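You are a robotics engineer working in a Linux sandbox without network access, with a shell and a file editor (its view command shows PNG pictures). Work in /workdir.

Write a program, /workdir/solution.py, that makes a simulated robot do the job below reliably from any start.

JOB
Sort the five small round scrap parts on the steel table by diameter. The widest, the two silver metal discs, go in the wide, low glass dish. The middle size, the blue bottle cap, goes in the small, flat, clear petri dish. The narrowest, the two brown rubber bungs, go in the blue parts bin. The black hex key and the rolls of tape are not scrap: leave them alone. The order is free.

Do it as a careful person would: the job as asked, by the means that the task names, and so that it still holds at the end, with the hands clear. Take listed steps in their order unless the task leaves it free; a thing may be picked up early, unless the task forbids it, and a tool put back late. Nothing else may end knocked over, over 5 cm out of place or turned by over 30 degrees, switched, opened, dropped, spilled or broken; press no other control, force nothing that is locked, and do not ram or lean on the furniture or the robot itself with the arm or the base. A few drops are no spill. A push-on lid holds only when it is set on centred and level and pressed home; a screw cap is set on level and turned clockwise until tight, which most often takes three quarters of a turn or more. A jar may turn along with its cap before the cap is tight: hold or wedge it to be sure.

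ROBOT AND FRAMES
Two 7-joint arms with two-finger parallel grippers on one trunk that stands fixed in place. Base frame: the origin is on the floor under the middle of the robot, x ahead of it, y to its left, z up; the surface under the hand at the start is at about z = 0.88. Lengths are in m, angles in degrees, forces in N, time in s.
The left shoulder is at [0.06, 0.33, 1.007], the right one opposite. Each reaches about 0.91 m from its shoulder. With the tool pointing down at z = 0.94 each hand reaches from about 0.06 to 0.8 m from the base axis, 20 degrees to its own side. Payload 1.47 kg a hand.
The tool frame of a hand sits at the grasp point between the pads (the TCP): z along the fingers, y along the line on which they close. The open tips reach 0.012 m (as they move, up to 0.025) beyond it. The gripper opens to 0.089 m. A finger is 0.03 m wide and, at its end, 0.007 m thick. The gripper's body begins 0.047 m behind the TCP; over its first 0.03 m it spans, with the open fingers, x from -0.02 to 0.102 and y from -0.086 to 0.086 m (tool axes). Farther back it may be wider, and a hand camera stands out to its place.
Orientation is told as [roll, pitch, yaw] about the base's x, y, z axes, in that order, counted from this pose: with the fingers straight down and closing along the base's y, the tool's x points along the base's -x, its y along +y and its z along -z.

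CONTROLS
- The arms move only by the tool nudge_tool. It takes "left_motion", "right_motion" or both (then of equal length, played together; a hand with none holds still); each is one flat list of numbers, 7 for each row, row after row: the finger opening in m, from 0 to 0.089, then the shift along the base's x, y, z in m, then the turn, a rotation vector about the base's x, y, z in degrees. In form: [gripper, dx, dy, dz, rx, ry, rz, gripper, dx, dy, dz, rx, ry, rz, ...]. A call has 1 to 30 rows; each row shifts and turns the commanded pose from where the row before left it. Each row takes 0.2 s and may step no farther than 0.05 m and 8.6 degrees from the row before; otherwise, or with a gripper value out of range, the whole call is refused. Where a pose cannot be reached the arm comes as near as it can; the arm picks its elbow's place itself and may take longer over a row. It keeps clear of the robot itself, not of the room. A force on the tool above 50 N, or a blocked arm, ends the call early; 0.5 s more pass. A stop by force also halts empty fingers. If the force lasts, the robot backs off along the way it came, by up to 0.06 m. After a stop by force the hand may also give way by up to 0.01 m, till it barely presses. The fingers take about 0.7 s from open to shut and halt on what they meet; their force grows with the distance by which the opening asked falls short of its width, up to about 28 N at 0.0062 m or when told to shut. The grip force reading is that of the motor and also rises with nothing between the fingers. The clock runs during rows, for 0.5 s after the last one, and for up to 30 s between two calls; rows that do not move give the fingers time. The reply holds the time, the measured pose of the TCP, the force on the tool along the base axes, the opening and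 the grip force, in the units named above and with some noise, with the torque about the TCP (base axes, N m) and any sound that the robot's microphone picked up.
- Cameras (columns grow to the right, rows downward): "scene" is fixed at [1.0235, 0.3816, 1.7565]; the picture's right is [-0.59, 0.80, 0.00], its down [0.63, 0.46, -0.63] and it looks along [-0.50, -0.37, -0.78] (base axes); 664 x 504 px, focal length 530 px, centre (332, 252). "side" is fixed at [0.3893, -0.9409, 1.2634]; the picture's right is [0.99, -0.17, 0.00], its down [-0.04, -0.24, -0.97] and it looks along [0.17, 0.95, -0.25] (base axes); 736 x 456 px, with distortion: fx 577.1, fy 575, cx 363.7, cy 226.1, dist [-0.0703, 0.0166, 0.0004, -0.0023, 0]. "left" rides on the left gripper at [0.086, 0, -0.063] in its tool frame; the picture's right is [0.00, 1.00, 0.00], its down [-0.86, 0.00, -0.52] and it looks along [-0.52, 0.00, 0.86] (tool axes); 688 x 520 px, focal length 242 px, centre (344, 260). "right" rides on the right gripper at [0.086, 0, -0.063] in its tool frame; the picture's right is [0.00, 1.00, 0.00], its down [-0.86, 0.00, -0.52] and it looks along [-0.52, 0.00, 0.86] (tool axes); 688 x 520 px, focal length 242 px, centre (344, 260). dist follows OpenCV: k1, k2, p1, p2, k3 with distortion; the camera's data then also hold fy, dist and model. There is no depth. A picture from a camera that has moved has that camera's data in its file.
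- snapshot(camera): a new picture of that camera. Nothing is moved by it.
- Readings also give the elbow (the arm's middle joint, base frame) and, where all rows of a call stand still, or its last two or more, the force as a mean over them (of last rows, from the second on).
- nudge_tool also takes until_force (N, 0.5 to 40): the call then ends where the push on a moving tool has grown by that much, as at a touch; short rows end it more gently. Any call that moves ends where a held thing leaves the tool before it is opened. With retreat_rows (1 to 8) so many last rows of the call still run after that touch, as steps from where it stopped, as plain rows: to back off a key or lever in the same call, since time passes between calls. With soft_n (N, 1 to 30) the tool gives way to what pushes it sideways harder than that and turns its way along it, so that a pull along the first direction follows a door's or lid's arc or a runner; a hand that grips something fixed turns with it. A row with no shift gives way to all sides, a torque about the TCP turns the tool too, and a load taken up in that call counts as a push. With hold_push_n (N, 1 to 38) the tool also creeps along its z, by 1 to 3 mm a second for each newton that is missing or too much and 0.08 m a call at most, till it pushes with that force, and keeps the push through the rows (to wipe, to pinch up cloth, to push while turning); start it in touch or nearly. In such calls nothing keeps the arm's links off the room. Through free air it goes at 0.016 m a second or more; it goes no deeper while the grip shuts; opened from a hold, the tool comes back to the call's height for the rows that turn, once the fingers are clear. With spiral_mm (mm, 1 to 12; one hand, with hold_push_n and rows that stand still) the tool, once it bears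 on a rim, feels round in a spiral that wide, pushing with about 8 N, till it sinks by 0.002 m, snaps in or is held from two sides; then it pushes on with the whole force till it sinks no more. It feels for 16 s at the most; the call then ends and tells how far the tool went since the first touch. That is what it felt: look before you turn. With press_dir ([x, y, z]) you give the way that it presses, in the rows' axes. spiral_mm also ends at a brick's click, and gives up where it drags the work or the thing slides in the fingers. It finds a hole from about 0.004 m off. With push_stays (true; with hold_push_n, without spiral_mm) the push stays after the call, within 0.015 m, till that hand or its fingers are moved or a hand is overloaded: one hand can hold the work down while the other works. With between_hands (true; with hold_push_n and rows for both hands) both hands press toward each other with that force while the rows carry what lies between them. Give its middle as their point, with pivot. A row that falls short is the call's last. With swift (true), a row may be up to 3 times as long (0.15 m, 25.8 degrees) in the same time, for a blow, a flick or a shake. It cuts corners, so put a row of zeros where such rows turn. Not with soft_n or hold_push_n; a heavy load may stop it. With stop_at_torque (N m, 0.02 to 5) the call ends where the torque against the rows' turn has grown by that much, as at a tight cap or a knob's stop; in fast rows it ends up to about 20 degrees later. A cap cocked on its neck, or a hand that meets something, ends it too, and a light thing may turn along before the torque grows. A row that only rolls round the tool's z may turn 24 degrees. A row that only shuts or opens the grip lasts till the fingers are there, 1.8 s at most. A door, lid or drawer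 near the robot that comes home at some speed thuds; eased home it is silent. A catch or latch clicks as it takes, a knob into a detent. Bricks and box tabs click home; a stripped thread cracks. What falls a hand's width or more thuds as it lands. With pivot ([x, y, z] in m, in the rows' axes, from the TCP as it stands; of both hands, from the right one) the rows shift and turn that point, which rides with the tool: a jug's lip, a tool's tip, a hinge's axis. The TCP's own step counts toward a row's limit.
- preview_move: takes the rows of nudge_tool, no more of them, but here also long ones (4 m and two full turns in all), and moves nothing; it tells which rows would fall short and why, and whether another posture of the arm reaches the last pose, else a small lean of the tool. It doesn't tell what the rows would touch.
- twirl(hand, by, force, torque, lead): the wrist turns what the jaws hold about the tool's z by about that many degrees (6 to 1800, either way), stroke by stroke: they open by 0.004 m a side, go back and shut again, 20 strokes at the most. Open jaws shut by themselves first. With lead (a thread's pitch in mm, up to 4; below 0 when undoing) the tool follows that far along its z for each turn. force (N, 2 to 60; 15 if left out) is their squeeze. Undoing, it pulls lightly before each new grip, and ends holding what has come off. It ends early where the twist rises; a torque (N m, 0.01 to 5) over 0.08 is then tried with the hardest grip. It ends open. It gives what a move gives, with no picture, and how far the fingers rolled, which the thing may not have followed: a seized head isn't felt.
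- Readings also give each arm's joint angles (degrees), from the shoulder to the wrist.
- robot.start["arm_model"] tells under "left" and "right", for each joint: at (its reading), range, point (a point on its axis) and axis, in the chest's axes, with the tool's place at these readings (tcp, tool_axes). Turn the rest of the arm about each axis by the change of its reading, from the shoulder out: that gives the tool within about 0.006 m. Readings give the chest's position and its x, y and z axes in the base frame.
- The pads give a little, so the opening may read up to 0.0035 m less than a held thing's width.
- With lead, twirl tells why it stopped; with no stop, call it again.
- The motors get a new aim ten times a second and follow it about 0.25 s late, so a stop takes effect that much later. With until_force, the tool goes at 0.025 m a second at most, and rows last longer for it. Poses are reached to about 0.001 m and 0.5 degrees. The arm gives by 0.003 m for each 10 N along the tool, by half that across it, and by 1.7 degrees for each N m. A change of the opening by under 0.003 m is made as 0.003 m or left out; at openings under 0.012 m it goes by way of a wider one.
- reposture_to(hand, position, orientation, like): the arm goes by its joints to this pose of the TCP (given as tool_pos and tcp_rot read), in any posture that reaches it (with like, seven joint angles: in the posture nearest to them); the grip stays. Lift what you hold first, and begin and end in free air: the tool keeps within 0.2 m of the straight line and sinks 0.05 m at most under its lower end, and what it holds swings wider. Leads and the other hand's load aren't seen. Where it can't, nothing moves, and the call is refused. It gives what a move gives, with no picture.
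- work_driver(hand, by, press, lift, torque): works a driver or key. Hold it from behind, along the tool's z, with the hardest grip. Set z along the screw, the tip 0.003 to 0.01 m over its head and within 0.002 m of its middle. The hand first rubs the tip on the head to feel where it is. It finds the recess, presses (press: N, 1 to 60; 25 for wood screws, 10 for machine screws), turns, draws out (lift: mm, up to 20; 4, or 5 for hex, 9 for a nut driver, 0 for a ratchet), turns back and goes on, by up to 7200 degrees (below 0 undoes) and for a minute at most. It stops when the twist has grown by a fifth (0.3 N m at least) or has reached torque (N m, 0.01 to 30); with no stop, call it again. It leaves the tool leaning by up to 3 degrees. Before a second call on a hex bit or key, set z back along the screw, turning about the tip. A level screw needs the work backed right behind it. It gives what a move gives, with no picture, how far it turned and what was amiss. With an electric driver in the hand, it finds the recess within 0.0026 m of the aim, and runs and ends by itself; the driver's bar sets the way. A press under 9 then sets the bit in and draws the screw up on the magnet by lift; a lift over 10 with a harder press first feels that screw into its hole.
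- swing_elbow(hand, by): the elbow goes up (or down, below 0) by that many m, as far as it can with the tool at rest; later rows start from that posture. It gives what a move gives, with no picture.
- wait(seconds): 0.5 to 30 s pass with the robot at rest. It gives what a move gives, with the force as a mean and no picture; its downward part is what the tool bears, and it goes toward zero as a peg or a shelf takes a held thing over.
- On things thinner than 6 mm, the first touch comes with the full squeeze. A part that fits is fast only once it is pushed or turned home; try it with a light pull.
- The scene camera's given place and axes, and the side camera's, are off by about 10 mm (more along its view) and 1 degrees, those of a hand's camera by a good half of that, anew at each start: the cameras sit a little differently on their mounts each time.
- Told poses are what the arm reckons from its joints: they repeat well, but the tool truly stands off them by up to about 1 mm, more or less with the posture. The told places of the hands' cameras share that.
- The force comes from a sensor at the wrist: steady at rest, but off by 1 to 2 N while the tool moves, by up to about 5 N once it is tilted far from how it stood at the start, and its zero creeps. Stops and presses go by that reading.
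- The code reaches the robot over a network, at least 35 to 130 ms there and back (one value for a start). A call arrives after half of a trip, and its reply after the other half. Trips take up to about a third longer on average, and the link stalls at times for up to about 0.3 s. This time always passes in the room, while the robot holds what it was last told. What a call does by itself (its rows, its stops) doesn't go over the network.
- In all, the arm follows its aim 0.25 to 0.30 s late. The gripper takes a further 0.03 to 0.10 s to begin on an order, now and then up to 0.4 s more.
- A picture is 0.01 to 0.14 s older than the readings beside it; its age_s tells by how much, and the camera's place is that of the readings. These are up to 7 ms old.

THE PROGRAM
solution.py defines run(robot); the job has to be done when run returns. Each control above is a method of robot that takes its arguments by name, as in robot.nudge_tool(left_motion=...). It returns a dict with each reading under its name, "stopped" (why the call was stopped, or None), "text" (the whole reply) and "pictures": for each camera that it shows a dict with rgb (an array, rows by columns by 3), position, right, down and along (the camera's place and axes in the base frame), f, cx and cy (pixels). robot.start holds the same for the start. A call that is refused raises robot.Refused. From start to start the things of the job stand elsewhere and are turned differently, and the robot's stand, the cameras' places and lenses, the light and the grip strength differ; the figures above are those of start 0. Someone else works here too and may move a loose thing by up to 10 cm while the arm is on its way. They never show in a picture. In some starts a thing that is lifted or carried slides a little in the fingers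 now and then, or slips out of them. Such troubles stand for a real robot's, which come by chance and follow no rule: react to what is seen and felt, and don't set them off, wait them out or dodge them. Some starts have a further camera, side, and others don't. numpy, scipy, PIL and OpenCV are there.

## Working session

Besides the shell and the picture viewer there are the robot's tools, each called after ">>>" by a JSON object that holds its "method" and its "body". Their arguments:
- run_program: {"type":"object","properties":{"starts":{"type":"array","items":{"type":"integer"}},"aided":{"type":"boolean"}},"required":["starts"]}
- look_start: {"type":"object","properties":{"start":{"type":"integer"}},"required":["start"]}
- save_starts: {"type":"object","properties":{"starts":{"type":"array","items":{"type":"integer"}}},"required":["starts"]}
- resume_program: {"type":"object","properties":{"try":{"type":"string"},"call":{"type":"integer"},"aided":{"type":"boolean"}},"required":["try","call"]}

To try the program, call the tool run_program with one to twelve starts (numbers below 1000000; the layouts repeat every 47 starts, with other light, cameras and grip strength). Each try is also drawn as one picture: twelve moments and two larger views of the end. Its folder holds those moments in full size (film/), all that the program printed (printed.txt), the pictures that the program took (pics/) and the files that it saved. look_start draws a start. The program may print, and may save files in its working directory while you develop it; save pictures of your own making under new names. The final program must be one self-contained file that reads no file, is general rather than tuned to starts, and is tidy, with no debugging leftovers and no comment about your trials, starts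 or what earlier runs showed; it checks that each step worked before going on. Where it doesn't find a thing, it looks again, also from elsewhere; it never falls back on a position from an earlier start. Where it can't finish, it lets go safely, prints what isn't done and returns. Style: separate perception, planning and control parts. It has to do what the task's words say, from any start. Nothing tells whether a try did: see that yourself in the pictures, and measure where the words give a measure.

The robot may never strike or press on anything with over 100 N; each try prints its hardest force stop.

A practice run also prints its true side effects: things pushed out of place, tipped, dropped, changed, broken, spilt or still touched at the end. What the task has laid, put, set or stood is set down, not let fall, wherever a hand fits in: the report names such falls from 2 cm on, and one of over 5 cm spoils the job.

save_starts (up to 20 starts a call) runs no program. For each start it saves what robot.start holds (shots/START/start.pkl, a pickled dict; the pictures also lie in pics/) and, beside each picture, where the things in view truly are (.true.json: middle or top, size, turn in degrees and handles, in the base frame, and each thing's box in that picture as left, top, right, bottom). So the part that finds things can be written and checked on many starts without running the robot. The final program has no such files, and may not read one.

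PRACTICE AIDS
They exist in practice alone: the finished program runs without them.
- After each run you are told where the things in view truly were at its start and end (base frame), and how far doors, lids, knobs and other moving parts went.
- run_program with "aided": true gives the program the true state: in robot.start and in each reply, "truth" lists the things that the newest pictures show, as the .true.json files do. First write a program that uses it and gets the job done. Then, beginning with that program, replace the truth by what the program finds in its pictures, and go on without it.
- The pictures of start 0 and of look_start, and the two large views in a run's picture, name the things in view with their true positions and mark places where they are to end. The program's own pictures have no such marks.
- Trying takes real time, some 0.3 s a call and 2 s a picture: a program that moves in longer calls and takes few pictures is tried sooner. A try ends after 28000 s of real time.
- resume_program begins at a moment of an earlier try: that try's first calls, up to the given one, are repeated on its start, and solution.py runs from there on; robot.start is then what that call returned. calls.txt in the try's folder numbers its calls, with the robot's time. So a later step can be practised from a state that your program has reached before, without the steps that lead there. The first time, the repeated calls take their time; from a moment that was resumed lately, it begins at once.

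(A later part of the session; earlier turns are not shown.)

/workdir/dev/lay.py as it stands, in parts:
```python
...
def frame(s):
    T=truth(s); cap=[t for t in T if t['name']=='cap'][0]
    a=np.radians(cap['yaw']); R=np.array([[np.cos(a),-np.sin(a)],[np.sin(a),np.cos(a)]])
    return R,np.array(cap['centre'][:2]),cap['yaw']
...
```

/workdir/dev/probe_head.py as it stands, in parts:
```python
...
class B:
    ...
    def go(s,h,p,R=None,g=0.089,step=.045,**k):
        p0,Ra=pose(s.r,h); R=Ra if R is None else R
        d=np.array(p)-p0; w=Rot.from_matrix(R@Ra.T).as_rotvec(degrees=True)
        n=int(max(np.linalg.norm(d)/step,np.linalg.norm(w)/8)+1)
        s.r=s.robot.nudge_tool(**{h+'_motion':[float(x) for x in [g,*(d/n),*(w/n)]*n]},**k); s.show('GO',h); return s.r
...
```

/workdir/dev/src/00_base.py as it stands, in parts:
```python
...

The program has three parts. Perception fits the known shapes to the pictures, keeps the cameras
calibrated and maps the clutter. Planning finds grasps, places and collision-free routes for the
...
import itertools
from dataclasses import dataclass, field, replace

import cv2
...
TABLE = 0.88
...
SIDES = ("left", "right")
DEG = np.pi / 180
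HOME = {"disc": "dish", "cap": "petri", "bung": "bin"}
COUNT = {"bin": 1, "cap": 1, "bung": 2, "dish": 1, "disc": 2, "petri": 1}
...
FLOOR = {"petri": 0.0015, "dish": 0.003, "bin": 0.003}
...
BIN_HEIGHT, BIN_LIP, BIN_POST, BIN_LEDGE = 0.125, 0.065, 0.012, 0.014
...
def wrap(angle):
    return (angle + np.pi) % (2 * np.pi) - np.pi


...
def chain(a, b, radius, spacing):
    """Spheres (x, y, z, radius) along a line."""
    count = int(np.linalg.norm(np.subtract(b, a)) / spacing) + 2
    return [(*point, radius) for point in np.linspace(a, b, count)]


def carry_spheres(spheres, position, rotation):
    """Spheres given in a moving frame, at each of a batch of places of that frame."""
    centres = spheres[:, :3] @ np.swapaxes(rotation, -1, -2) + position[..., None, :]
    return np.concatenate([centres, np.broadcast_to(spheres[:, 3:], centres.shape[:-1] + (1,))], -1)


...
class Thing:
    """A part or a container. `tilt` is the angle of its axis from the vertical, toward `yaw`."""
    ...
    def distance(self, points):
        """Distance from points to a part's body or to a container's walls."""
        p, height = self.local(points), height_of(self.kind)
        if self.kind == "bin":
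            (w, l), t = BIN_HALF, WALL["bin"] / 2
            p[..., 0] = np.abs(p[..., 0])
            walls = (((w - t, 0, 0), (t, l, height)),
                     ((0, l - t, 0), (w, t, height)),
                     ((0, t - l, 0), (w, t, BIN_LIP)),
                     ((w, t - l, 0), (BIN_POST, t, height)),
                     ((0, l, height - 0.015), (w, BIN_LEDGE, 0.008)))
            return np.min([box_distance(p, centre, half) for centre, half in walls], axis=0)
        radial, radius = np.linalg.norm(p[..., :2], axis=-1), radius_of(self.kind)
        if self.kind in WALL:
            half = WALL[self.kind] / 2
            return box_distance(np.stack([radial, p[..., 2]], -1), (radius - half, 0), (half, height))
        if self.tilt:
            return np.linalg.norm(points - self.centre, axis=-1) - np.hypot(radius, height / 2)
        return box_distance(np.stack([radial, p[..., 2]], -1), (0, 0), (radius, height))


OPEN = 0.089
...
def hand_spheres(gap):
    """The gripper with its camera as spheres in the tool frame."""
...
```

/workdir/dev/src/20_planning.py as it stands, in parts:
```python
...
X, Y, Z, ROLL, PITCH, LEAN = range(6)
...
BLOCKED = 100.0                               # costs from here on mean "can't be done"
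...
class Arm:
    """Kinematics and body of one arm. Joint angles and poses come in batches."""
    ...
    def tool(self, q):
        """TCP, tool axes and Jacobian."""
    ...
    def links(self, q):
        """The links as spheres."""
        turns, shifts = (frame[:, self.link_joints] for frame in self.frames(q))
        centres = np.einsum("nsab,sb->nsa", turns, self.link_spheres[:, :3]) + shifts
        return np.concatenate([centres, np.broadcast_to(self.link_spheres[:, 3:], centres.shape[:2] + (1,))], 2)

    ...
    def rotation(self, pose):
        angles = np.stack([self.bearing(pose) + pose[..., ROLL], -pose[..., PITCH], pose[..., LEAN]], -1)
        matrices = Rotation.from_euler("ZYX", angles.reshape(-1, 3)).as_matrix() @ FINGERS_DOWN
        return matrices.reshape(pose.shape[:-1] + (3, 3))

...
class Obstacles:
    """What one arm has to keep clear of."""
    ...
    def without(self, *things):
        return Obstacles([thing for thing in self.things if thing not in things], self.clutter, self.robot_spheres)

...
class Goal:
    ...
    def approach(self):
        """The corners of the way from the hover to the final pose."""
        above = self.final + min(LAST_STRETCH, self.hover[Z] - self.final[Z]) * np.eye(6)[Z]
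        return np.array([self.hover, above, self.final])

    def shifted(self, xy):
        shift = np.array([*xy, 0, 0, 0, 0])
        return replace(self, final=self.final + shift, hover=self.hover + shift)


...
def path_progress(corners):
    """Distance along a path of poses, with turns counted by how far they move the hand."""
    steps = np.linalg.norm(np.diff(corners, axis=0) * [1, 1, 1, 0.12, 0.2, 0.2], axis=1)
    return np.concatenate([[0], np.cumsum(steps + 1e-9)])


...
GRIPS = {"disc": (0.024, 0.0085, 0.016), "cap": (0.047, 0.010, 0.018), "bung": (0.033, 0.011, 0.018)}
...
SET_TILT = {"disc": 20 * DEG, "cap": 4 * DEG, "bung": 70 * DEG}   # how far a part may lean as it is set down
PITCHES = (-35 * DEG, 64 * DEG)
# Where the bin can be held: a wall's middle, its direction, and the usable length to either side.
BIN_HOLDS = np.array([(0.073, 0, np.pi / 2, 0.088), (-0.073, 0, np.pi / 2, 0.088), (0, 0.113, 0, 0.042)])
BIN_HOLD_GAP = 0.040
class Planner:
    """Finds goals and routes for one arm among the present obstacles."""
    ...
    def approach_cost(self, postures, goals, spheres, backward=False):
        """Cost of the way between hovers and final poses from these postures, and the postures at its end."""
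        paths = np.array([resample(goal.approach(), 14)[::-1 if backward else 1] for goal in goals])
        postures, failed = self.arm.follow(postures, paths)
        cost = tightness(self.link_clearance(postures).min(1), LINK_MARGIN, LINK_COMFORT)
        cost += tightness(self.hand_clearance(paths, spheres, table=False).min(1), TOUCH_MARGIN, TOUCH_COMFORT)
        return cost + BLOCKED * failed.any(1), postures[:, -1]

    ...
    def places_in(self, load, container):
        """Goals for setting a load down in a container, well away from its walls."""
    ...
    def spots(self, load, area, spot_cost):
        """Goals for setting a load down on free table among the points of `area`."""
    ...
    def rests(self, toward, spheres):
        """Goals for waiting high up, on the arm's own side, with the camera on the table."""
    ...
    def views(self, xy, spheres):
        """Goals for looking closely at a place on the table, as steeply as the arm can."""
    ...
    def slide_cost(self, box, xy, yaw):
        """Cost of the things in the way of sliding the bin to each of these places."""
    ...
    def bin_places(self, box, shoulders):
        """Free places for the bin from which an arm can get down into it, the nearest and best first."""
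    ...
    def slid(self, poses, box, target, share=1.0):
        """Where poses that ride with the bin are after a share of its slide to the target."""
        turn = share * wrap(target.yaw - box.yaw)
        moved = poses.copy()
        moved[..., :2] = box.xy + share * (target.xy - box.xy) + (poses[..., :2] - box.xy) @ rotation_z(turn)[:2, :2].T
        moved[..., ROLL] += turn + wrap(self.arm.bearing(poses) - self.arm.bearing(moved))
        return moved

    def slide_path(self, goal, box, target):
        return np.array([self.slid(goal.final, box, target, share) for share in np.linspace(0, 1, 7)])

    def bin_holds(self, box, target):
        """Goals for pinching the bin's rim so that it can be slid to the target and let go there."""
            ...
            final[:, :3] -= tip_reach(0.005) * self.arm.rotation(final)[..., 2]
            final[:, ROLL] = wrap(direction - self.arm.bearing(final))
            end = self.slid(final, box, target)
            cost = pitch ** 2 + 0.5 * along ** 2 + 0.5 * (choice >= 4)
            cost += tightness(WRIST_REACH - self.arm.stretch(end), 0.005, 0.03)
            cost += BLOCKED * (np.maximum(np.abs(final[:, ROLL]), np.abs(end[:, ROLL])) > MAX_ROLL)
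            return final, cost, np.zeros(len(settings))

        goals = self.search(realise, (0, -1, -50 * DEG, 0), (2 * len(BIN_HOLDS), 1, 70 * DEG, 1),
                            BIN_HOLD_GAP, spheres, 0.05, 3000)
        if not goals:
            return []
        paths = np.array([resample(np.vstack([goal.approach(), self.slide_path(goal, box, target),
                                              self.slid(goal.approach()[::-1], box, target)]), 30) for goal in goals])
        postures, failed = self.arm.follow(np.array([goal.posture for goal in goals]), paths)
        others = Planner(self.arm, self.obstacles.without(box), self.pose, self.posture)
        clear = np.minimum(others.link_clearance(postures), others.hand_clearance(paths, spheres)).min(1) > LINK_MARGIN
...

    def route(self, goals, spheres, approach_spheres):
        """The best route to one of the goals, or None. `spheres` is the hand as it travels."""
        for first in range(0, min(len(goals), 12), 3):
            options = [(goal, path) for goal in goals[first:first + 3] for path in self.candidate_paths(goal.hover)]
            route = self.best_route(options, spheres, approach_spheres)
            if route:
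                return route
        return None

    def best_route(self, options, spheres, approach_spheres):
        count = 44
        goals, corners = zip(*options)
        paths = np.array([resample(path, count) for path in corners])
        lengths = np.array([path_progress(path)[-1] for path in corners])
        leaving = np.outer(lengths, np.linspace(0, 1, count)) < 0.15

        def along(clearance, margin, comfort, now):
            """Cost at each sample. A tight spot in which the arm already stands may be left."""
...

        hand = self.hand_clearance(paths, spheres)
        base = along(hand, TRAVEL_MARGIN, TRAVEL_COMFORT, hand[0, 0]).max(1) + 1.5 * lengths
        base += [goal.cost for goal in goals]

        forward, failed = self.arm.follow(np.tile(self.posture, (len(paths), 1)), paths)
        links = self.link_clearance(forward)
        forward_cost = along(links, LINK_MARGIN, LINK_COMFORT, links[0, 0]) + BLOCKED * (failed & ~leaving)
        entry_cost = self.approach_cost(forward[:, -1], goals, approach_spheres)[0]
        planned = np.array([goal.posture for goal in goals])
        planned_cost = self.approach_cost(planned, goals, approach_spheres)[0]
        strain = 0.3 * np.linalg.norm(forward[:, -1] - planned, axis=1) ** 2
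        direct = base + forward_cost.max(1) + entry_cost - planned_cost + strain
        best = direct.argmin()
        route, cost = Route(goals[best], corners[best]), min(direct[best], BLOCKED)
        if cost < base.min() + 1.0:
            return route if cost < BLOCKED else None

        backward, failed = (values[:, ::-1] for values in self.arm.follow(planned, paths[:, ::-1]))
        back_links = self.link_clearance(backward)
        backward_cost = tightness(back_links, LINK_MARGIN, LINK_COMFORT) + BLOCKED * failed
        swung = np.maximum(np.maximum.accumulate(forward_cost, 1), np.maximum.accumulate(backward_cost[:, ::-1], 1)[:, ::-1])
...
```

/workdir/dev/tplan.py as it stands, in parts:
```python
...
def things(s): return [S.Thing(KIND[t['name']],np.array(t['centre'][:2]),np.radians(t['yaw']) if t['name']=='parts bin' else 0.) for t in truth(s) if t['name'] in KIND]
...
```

```bash
cd /workdir/dev; python - <<'E'
p='src/00_base.py'; s=open(p).read()
s=s.replace("((0, l, height - 0.015), (w, BIN_LEDGE, 0.008)))","((0, l - BIN_LEDGE / 2, height - 0.015), (w, BIN_LEDGE / 2, 0.008)))")
open(p,'w').write(s)
p='src/20_planning.py'; s=open(p).read()
s=s.replace("(0, 0.113, 0, 0.042)","(0, 0.112, 0, 0.042)")
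s=s.replace("goals = self.search(realise, (0, -1, -50 * DEG, 0),","goals = self.search(realise, (0, -1, -50 * DEG, 0.75),")
open(p,'w').write(s)
E
cat > src/30_control.py <<'E'


# ======================================================================================
# Control
# ======================================================================================

TRAVEL_STEP, NEAR_STEP, SLIDE_STEP, TOUCH_STEP = 0.035, 0.015, 0.008, 0.0015   # shift per row
TURN_STEP = 7 * DEG
MAX_ROWS = 30
TOUCH_FORCE, SLIDE_FORCE = 5.0, 20.0
GENTLE_DROP, MAX_DROP = 0.012, 0.040   # gap under a bung that is let go in the bin
MAX_TRIES = 5
MAST = np.array(chain((0, 0, 0.75), (0, 0, 1.1), 0.04, 0.04))


class Trouble(Exception):
    """A step did not work; the job goes on from a fresh look."""


class Hand:
    """The moves and the readings of one arm."""

    def __init__(self, robot, readings, side):
        self.robot, self.readings, self.side = robot, readings, side
        self.arm = Arm(robot.start, side)
        self.opening = OPEN
        self.load = None
        self.way_out = None   # poses that lead back out of a tight spot
        self.resting = False

    @property
    def posture(self):
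        return np.radians(self.readings[f"{self.side}_joint angles"])

    @property
    def gap(self):
        return self.readings[f"{self.side}_finger_gap"]

    @property
    def pose(self):
        turn = Rotation.from_euler("xyz", self.readings[f"{self.side}_tcp_rot"], degrees=True).as_matrix()
        return self.arm.pose(np.array(self.readings[f"{self.side}_tool_pos"]), turn * [-1, 1, -1], self.posture)

    def spheres(self, *gaps):
        """The hand and its load in the tool frame, with the fingers as they are and at further gaps."""
        shapes = [hand_spheres(np.clip(gap, 0, OPEN)) for gap in (self.gap, *gaps)]
        return np.unique(np.vstack(shapes + ([self.load.spheres()] if self.load else [])), axis=0)

    def body(self):
        """The whole arm as spheres in the base frame."""
        pose = self.pose
        return np.vstack([self.arm.links(self.posture[None])[0],
                          carry_spheres(self.spheres(), pose[:3], self.arm.rotation(pose))])

    def call(self, control, **arguments):
        """Calls the robot, and tells why it stopped early if it did."""
        try:
            reply = control(**arguments)
        except self.robot.Refused as refusal:
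            raise Trouble(f"the {self.side} arm refused: {refusal}") from None
        self.readings.update(reply)
        self.resting = False
        return reply["stopped"]

    def rows(self, start, end, step):
        for count in itertools.count(1 + int(abs(end[ROLL] - start[ROLL]) / (3 * TURN_STEP))):
            poses = np.linspace(start, end, count + 1)
            rotations = Rotation.from_matrix(self.arm.rotation(poses))
            shifts, turns = np.diff(poses[:, :3], axis=0), (rotations[1:] * rotations[:-1].inv()).as_rotvec()
            if np.linalg.norm(shifts[0]) <= step and np.linalg.norm(turns, axis=1).max() <= TURN_STEP:
                return np.column_stack([np.full(count, self.opening), shifts, np.degrees(turns)])

    def move(self, corners, step, **options):
        """Moves through poses without a halt, and tells why it stopped early if it did."""
        corners = [self.pose, *corners]
        rows = np.vstack([self.rows(a, b, step) for a, b in zip(corners, corners[1:])])
        for batch in np.array_split(rows, 1 + (len(rows) - 1) // MAX_ROWS):
            stopped = self.call(self.robot.nudge_tool, **{f"{self.side}_motion": batch.ravel().tolist()}, **options)
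            if stopped:
                return stopped
        return None

    def travel(self, corners, step=TRAVEL_STEP):
        """Goes from pose to pose through free air, and checks the arrival and the load at each."""
        for corner in corners:
            if path_progress(np.array([self.pose, corner]))[-1] > 0.002:
                stopped = self.move([corner], step)
                self.check_load()
                if stopped or np.linalg.norm(self.pose[:3] - corner[:3]) > 0.01:
                    raise Trouble(f"the {self.side} arm didn't arrive: {stopped or 'out of reach'}")

    def swing(self, posture):
        """Changes posture by the joints, in steps small enough to keep to the planned way."""
        count = 1 + int(np.abs(posture - self.posture).max() / (25 * DEG))
        steps = np.linspace(self.posture, posture, count + 1)[1:]
        for q, position, axes in zip(steps, *self.arm.tool(steps)[:2]):
            orientation = Rotation.from_matrix(axes * [-1, 1, -1]).as_euler("xyz", degrees=True)
            stopped = self.call(self.robot.reposture_to, hand=self.side, position=position.tolist(),
                                orientation=orientation.tolist(), like=np.degrees(q).tolist())
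            self.check_load()
            if stopped or np.abs(self.posture - q).max() > 25 * DEG:
                raise Trouble(f"the {self.side} arm didn't take its new posture")

    def follow(self, route):
        self.travel(route.before[1:])
        if route.swing_to is not None:
            self.swing(route.swing_to)
            self.travel(route.after)

    def grip(self, opening):
        if abs(opening - self.opening) > 0.002:
            self.opening = opening
            self.call(self.robot.nudge_tool, **{f"{self.side}_motion": [opening, 0, 0, 0, 0, 0, 0]})

    def check_load(self):
        if self.load and self.gap < 0.5 * min(self.load.width, GRIPS[self.load.kind][0]):
            kind, self.load = self.load.kind, None
            raise Trouble(f"the {kind} slipped out of the fingers")

    def enter(self, goal, press=0.0):
        """Goes down from a goal's hover, feeling for a touch, and tells how far above the goal it ends."""
        hover, above, final = goal.approach()
        self.way_out = np.array([above, hover])
        near = final + 0.006 * np.eye(6)[Z] if press else final
        stopped = self.move([hover, above, near], NEAR_STEP, until_force=TOUCH_FORCE)
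        if press and not stopped:
            self.move([final - press * np.eye(6)[Z]], TOUCH_STEP, until_force=TOUCH_FORCE)
        self.check_load()
        return self.pose[Z] - final[Z]

    def withdraw(self):
        """Goes back the way it entered, if it is still down there."""
        if self.way_out is not None:
            corners, self.way_out = self.way_out, None
            self.travel([corner for corner in corners if corner[Z] > self.pose[Z]], NEAR_STEP)


@dataclass
class Transfer:
    """Which hand is to carry a part, at what pitch it takes it, and how well that will go."""
    hand: Hand
    pitch: float
    cost: float
    drop: float


class Sorter:
    """Does the job part by part, with one arm at a time."""

    def __init__(self, robot):
        self.robot = robot
        readings = dict(robot.start)
        self.hands = [Hand(robot, readings, side) for side in SIDES]
        self.cameras = list(robot.start["pictures"])
        self.world = World()
        self.bin_shift, self.bin_turn = np.zeros(2), 0.0   # how far the bin has been slid from its place

    # ---- looking

    def look(self, cameras, pictures=None):
        """Takes pictures, and returns the things that they confirm."""
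        pictures = pictures or {name: self.robot.snapshot(camera=name)["pictures"][name] for name in cameras}
        body = np.vstack([hand.body() for hand in self.hands])
        return self.world.observe(pictures, body, [hand.load.kind for hand in self.hands if hand.load])

    def look_closely(self, xy):
        """Brings a hand's camera over a place, and returns the things that it confirms."""
        busy = [hand for hand in self.hands if hand.load]
        for hand in busy or sorted(self.hands, key=lambda hand: np.linalg.norm(hand.arm.shoulder[:2] - xy)):
            self.make_room(hand)
            planner = self.planner(hand)
            route = planner.route(planner.views(xy, hand.spheres()), hand.spheres(), hand.spheres())
            if route:
                hand.follow(route)
                return self.look([hand.side])
        return []

    def search(self, kinds):
        """Looks for missing things of these kinds, with all cameras and then closely, place by place."""
        if self.world.missing(kinds):
            self.look(self.cameras)
        for xy in self.world.places_to_search(kinds):
            if not self.world.missing(kinds):
                break
            self.look_closely(xy)

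    def find(self, kind):
        self.search([kind])
        if self.world.missing([kind]):
            raise Trouble(f"the {kind} can't be seen")
        return self.world.of_kind(kind)[0]

    # ---- getting about

    def planner(self, hand, *ignored):
        others = np.vstack([MAST] + [other.body() for other in self.hands if other is not hand])
        obstacles = Obstacles(self.world.things, self.world.clutter, others).without(*ignored)
        return Planner(hand.arm, obstacles, hand.pose, hand.posture)

    def rest(self, hand):
        if not hand.resting:
            planner, spheres = self.planner(hand), hand.spheres()
            route = planner.route(planner.rests(self.world.middle(), spheres), spheres, spheres)
            if not route:
                raise Trouble(f"the {hand.side} arm has no free way up")
            hand.follow(route)
            hand.resting = True

    def make_room(self, hand):
        for other in self.hands:
            if other is not hand:
                self.rest(other)

    def go_to_hover(self, hand, goals, *touched):
        """Takes the hand to the hover of one of the goals, from where it may touch the given things."""
        if goals:
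            goals = [goal for goal in goals if goal.gap == goals[0].gap]
            spheres = hand.spheres(goals[0].gap)
            entering = spheres if hand.load else hand_spheres(goals[0].gap)
            route = self.planner(hand).route(goals, spheres, self.planner(hand, *touched), entering)
            if route:
                hand.follow(route)
                return route.goal, entering
        raise Trouble(f"the {hand.side} arm has no free way there")

    def arrive(self, hand, thing, find_goals, *touched):
        """Takes the hand over a thing, and returns a goal that fits the thing as it is seen from there."""
        self.make_room(hand)
        for _ in range(4):
            before = replace(thing)
            goal, entering = self.go_to_hover(hand, find_goals(self.planner(hand, *touched)), *touched)
            if not hand.load:
                hand.grip(goal.gap)
            if thing not in self.look([hand.side]) and thing not in self.look_closely(thing.xy):
                self.world.forget(thing)
                raise Trouble(f"the {thing.kind} isn't where it was")
            shift = thing.xy - before.xy
            turn = abs(wrap(thing.yaw - before.yaw)) if thing.kind == "bin" or thing.tilt else 0.0
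            goal = goal.shifted(shift)
            if np.linalg.norm(hand.pose[:3] - goal.hover[:3]) < 0.015 and turn < 6 * DEG and thing.tilt == before.tilt:
                if self.planner(hand, *touched).approach_cost(hand.posture[None], [goal], entering)[0] < BLOCKED:
                    return goal
        raise Trouble(f"no steady way to the {thing.kind}")

    # ---- handling

    def take(self, hand, part, pitches):
        goal = self.arrive(hand, part, lambda planner: planner.grasps(part, pitches), part)
        load = self.planner(hand).load(part, goal)
        if hand.enter(goal) > 0.006:
            raise Trouble(f"the fingers met something above the {part.kind}")
        hand.grip(0.0)
        if not 0.75 * load.width < hand.gap < 1.15 * load.width + 0.002:
            width = hand.gap
            hand.grip(min(max(goal.gap, width + 0.01), OPEN))
            raise Trouble(f"the fingers closed to {1000 * width:.0f} mm on the {part.kind}")
        hand.load = load
        self.world.forget(part)
        hand.withdraw()

    def set_down(self, hand, goal, floor):
        """Lowers the load till it touches, lets go, and looks whether it is there."""
        if hand.enter(goal, press=0.0 if goal.drop else 0.004) + goal.drop > max(goal.drop + 0.004, 0.015):
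            hand.withdraw()
            raise Trouble(f"the {hand.load.kind} met something on the way down")
        pose, load = hand.pose, hand.load
        part = Thing(load.kind, (pose[:3] + hand.arm.rotation(pose) @ load.centre)[:2], floor=floor)
        hand.load = None
        hand.grip(max(goal.gap, hand.gap + 0.008))
        self.world.expect(part)
        hand.withdraw()
        hand.grip(hand.opening + 0.02 if hand.opening < 0.05 and goal.roomy else hand.opening)
        if part not in self.look([hand.side]) and part not in self.look_closely(part.xy):
            self.world.forget(part)
            raise Trouble(f"the {part.kind} isn't where it was set down")

    def put_home(self, hand):
        """Carries the load to its container; if that fails it looks about and tries again."""
        for remaining in (2, 1, 0):
            container = self.find(HOME[hand.load.kind])
            try:
                goal = self.arrive(hand, container, lambda planner: [
                    goal for goal in planner.places_in(hand.load, container) if goal.drop <= MAX_DROP])
                return self.set_down(hand, goal, TABLE + FLOOR[container.kind])
            except Trouble:
                if not hand.load or not remaining:
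                    raise

    def put_aside(self, hand, spot_cost=lambda xy: 0.0):
        """Sets the load down on free table."""
        self.make_room(hand)
        for _ in range(3):
            goals = self.planner(hand).spots(hand.load, self.world.area(), spot_cost)
            goal, entering = self.go_to_hover(hand, goals)
            self.look([hand.side])
            if self.planner(hand).approach_cost(hand.posture[None], [goal], entering)[0] < BLOCKED:
                return self.set_down(hand, goal, TABLE)
        raise Trouble("no free spot on the table")

    def slide_bin(self, hand, box, shift, turn):
        """Pinches the bin's rim and slides it over the table, with what is in it."""
        def target():
            return replace(box, xy=box.xy + shift, yaw=box.yaw + turn)

        goal = self.arrive(hand, box, lambda planner: planner.bin_holds(box, target()))
        start, end, planner = replace(box), target(), self.planner(hand)
        if planner.slide_cost(box, end.xy[None], np.array([end.yaw]))[0] >= BLOCKED:
            raise Trouble("something is in the bin's way")
        if hand.enter(goal) > 0.008:
            raise Trouble("the fingers met the bin's rim")
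        hand.grip(0.0)
        path = planner.slide_path(goal, start, end)
        hand.move(path[1:], SLIDE_STEP, until_force=SLIDE_FORCE)
        left = np.linalg.norm(hand.pose[:2] - path[-1, :2]) / (np.linalg.norm(path[0, :2] - path[-1, :2]) + 0.003)
        share = 1.0 if left < 0.05 else max(1 - left, 0.0)
        hand.way_out = planner.slid(hand.way_out, start, end, share)
        hand.grip(BIN_HOLD_GAP)
        self.world.expect_moved(box, share * shift, share * turn)
        hand.withdraw()
        self.look(self.cameras)
        self.bin_shift += box.xy - start.xy
        self.bin_turn += wrap(box.yaw - start.yaw)

    # ---- deciding

    def best_transfer(self, part, container, *ignored):
        """The best way for one hand to take a part to a container, or None."""
        options = []
        for hand in sorted(self.hands, key=lambda hand: np.linalg.norm(hand.arm.shoulder[:2] - container.xy)):
            planner = self.planner(hand, part, *ignored)
            planner.obstacles.things += [container] * (container not in planner.obstacles.things)
            if max(np.linalg.norm(hand.arm.shoulder[:2] - thing.xy) for thing in (part, container)) > 0.97:
                continue
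            for pitches in (PITCHES, (18 * DEG, PITCHES[1]), (38 * DEG, PITCHES[1])):
                grasps = planner.grasps(part, pitches)
                if not grasps:
                    break
                places = planner.places_in(planner.load(part, grasps[0]), container)
                if places:
                    cost = grasps[0].cost + places[0].cost + 0.7 * hand.resting
                    options.append(Transfer(hand, grasps[0].final[PITCH], cost, places[0].drop))
                if places or part.kind == "bung":
                    break
            if options and options[-1].cost < 2.0:
                break
        return min(options, key=lambda option: option.cost, default=None)

    def hand_over(self, part, spot_cost):
        """Moves a part to a better spot on the table, with whichever hand can take it."""
        options = [(self.planner(hand, part).grasps(part), hand) for hand in self.hands]
        options = [(grasps[0].cost, hand) for grasps, hand in options if grasps]
        if not options:
            raise Trouble(f"no hand can get at the {part.kind}")
        hand = min(options, key=lambda option: option[0])[1]
        self.take(hand, part, PITCHES)
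        self.put_aside(hand, spot_cost)

    def plan_slide(self, box, targets):
        """The first of the targets to which a hand can slide the bin, and from which it can slide it back."""
        for target in targets:
            options = []
            for hand in self.hands:
                holds, back = self.planner(hand).bin_holds(box, target), self.planner(hand, box)
                back.obstacles.things.append(target)
                if holds and back.bin_holds(target, box):
                    options.append((holds[0].cost + 0.7 * hand.resting, hand))
            if options:
                return min(options, key=lambda option: option[0])[1], target
        return None, None

    def draw_bin_closer(self, box, part):
        """Slides the bin to where a hand gets down into it, and tells whether it did."""
        shoulders = np.array([hand.arm.shoulder for hand in self.hands])
        hand, target = self.plan_slide(box, self.planner(self.hands[0]).bin_places(box, shoulders))
        if hand:
            self.slide_bin(hand, box, target.xy - box.xy, wrap(target.yaw - box.yaw))
        return hand is not None

    def bin_displaced(self):
        return np.linalg.norm(self.bin_shift) > 0.015 or abs(self.bin_turn) > 8 * DEG

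    def put_bin_back(self):
        box = self.find("bin")
        places = [replace(box, xy=box.xy - share * self.bin_shift, yaw=box.yaw - share * self.bin_turn)
                  for share in (1.0, 0.85, 0.7, 0.5)]
        free = self.planner(self.hands[0]).slide_cost(box, np.array([place.xy for place in places]),
                                                      np.array([place.yaw for place in places])) < BLOCKED
        hand, target = self.plan_slide(box, itertools.compress(places, free))
        if not hand:
            raise Trouble("the bin can't be slid back")
        self.slide_bin(hand, box, target.xy - box.xy, wrap(target.yaw - box.yaw))

    def sort(self, part):
        """Takes one step toward getting a part into its container."""
        container = self.find(HOME[part.kind])
        transfer = self.best_transfer(part, container)
        if part.kind == "bung" and not self.bin_displaced() and (not transfer or transfer.drop > GENTLE_DROP):
            if self.draw_bin_closer(container, part):
                return
        if transfer and transfer.drop <= MAX_DROP:
            leeway = min(SET_TILT[part.kind], 10 * DEG)
            self.take(transfer.hand, part, (transfer.pitch - leeway, min(transfer.pitch + leeway, PITCHES[1])))
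            self.put_home(transfer.hand)
        else:
            shoulder = min((hand.arm.shoulder[:2] for hand in self.hands), key=lambda s: np.linalg.norm(s - container.xy))
            self.hand_over(part, lambda xy: 20 * np.maximum(np.linalg.norm(xy - shoulder, axis=1) - 0.62, 0))

    def recover(self):
        """Frees the hands after a trouble and takes a fresh look."""
        for hand in self.hands:
            if not hand.load and hand.opening == 0:
                hand.grip(GRIPS["cap"][0])
            hand.withdraw()
            if hand.load:
                self.put_aside(hand)
        self.survey()

    def survey(self):
        for hand in self.hands:
            self.rest(hand)
        self.look(self.cameras)

    def next_step(self, tries):
        """The next thing to do, as a name and an action, or None when nothing more can be done."""
        parts = [part for kind in ("cap", "disc", "bung") for part in self.world.of_kind(kind)]
        steps = [(part.kind, partial(self.sort, part)) for part in parts if not self.world.at_home(part)]
        steps += [(kind, partial(self.search, [kind])) for kind in self.world.missing(HOME)]
        if self.bin_displaced() and not any(name == "bung" and tries[name] < MAX_TRIES * COUNT[name] for name, _ in steps):
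            steps.append(("bin", self.put_bin_back))
        steps = [step for step in steps if tries[step[0]] < MAX_TRIES * COUNT[step[0]]]
        return min(steps, key=lambda step: tries[step[0]] // (2 * COUNT[step[0]]), default=None)

    def work(self):
        self.look(self.cameras, self.robot.start["pictures"])
        tries, surveyed = Counter(), False
        action = self.survey
        for _ in range(60):
            try:
                action()
            except Trouble as trouble:
                print(f"Trouble: {trouble}.")
                if action != self.recover:
                    action = self.recover
                    continue
            step = self.next_step(tries)
            if step:
                tries[step[0]] += 1
                action = step[1]
            elif action in (self.survey, self.recover):
                break
            else:
                action = self.survey

    def report(self):
        undone = [f"a {part.kind} is not in the {HOME[part.kind]}" for kind in HOME for part in self.world.of_kind(kind)
                  if not self.world.at_home(part)]
        undone += [f"a {kind} wasn't found" for kind in self.world.missing(COUNT)]
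        undone += ["the bin is not back in its place"] * self.bin_displaced()
        print("Not done: " + "; ".join(undone) + "." if undone else "All five parts are sorted.")


def run(robot):
    sorter = Sorter(robot)
    sorter.work()
    sorter.report()
E
python - <<'E'
p='/workdir/dev/src/30_control.py'; s=open(p).read()
s=s.replace("        hand.grip(hand.opening + 0.02 if hand.opening < 0.05 and goal.roomy else hand.opening)\n","")
s=s.replace("route = planner.route(planner.views(xy, hand.spheres()), hand.spheres(), hand.spheres())","route = planner.route(planner.views(xy, hand.spheres()), hand.spheres())")
s=s.replace("route = planner.route(planner.rests(self.world.middle(), spheres), spheres, spheres)","route = planner.route(planner.rests(self.world.middle(), spheres), spheres)")
s=s.replace("route = self.planner(hand).route(goals, spheres, self.planner(hand, *touched), entering)",
"entry_cost = partial(self.planner(hand, *touched).approach_cost, spheres=entering)\n            route = self.planner(hand).route(goals, spheres, entry_cost)")
open(p,'w').write(s)
p='/workdir/dev/src/20_planning.py'; s=open(p).read()
s=s.replace('''    def route(self, goals, spheres, approach_spheres):
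        """The best route to one of the goals, or None. `spheres` is the hand as it travels."""
''','''    def route(self, goals, spheres, entry_cost=None):
        """The best route to one of the goals, or None.

        `spheres` is the hand as it travels; `entry_cost` judges the way on from the hover, like approach_cost.
        """
        entry_cost = entry_cost or partial(self.approach_cost, spheres=spheres)
''')
s=s.replace("self.best_route(options, spheres, approach_spheres)","self.best_route(options, spheres, entry_cost)")
s=s.replace("def best_route(self, options, spheres, approach_spheres):","def best_route(self, options, spheres, entry_cost):")
s=s.replace('''        entry_cost = self.approach_cost(forward[:, -1], goals, approach_spheres)[0]
        planned = np.array([goal.posture for goal in goals])
        planned_cost = self.approach_cost(planned, goals, approach_spheres)[0]
        strain = 0.3 * np.linalg.norm(forward[:, -1] - planned, axis=1) ** 2
        direct = base + forward_cost.max(1) + entry_cost - planned_cost + strain
''','''        planned = np.array([goal.posture for goal in goals])
        strain = 0.3 * np.linalg.norm(forward[:, -1] - planned, axis=1) ** 2
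        direct = base + forward_cost.max(1) + strain
        direct += entry_cost(forward[:, -1], goals)[0] - np.minimum(entry_cost(planned, goals)[0], 10)
''')
open(p,'w').write(s)
p='/workdir/dev/src/00_base.py'; s=open(p).read()
s=s.replace("from dataclasses import dataclass, field, replace\n","from collections import Counter\nfrom dataclasses import dataclass, field, replace\nfrom functools import partial\n")
open(p,'w').write(s)
E
python -c "
import json,glob
print(open(glob.glob('/workdir/shots/0/pics/*scene*.true.json')[0]).read()[:1500])
import pickle
L=pickle.load(open('/workdir/runs/004_start0/log.pkl','rb')); print(len(L)); print([ (t['name']) for t in L[0][4]]); print(L[-1][4][:3])
"
```

```text
{"time_s": 0.0, "things": [{"name": "blank flange", "centre": [0.65, 0.297, 0.89], "size": [0.055, 0.055, 0.02], "yaw": -45.0, "tilt": 0, "foot_top_z": [0.88, 0.9], "box": [405, 395, 438, 427]}, {"name": "crystallising dish", "centre": [0.491, 0.18, 0.922], "size": [0.2, 0.2, 0.085], "yaw": -45.0, "tilt": 0, "foot_top_z": [0.88, 0.965], "box": [359, 246, 470, 357]}, {"name": "blank flange", "centre": [0.656, -0.037, 0.89], "size": [0.055, 0.055, 0.02], "yaw": -118.0, "tilt": 0, "foot_top_z": [0.88, 0.9], "box": [255, 304, 284, 328]}, {"name": "cap", "centre": [0.453, -0.014, 0.893], "size": [0.047, 0.047, 0.026], "yaw": -45.0, "tilt": 0, "foot_top_z": [0.88, 0.906], "box": [329, 239, 352, 264]}, {"name": "petri dish", "centre": [0.477, -0.147, 0.887], "size": [0.088, 0.088, 0.014], "yaw": -99.0, "tilt": 0, "foot_top_z": [0.88, 0.894], "box": [264, 216, 304, 250]}, {"name": "rubber bung", "centre": [0.552, 0.0, 0.895], "size": [0.039, 0.039, 0.031], "yaw": -45.0, "tilt": 0, "foot_top_z": [0.88, 0.911], "box": [308, 275, 327, 297]}, {"name": "parts bin", "centre": [0.833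, 0.044, 0.942], "size": [0.15, 0.235, 0.125], "yaw": 35.0, "tilt": 0, "foot_top_z": [0.88, 1.005], "handles": [[0.898, -0.05, 0.945]], "box": [140, 334, 308, 456]}, {"name": "rubber bung", "centre": [0.505, -0.321, 0.895], "size": [0.039, 0.039, 0.031], "yaw": -32.0, "tilt": 0, "foot_top_z": [0.88, 0.911], "box": [208, 195, 226, 215]}, {"name": "lab wipes box", "centre": [0.474, 0.469, 1.051], "size": [0.173, 0
31
['blank flange', 'crystallising dish', 'blank flange', 'cap', 'petri dish', 'rubber bung', 'parts bin', 'rubber bung', 'lab wipes box']
[{'name': 'blank flange', 'centre': [0.65, 0.297, 0.89], 'size': [0.055, 0.055, 0.02], 'yaw': -45.0, 'tilt': 0, 'foot_top_z': [0.88, 0.9]}, {'name': 'crystallising dish', 'centre': [0.491, 0.18, 0.922], 'size': [0.2, 0.2, 0.085], 'yaw': -45.0, 'tilt': 0, 'foot_top_z': [0.88, 0.965]}, {'name': 'blank flange', 'centre': [0.656, -0.039, 0.89], 'size': [0.055, 0.055, 0.02], 'yaw': -119.0, 'tilt': 0, 'foot_top_z': [0.88, 0.9]}]
```

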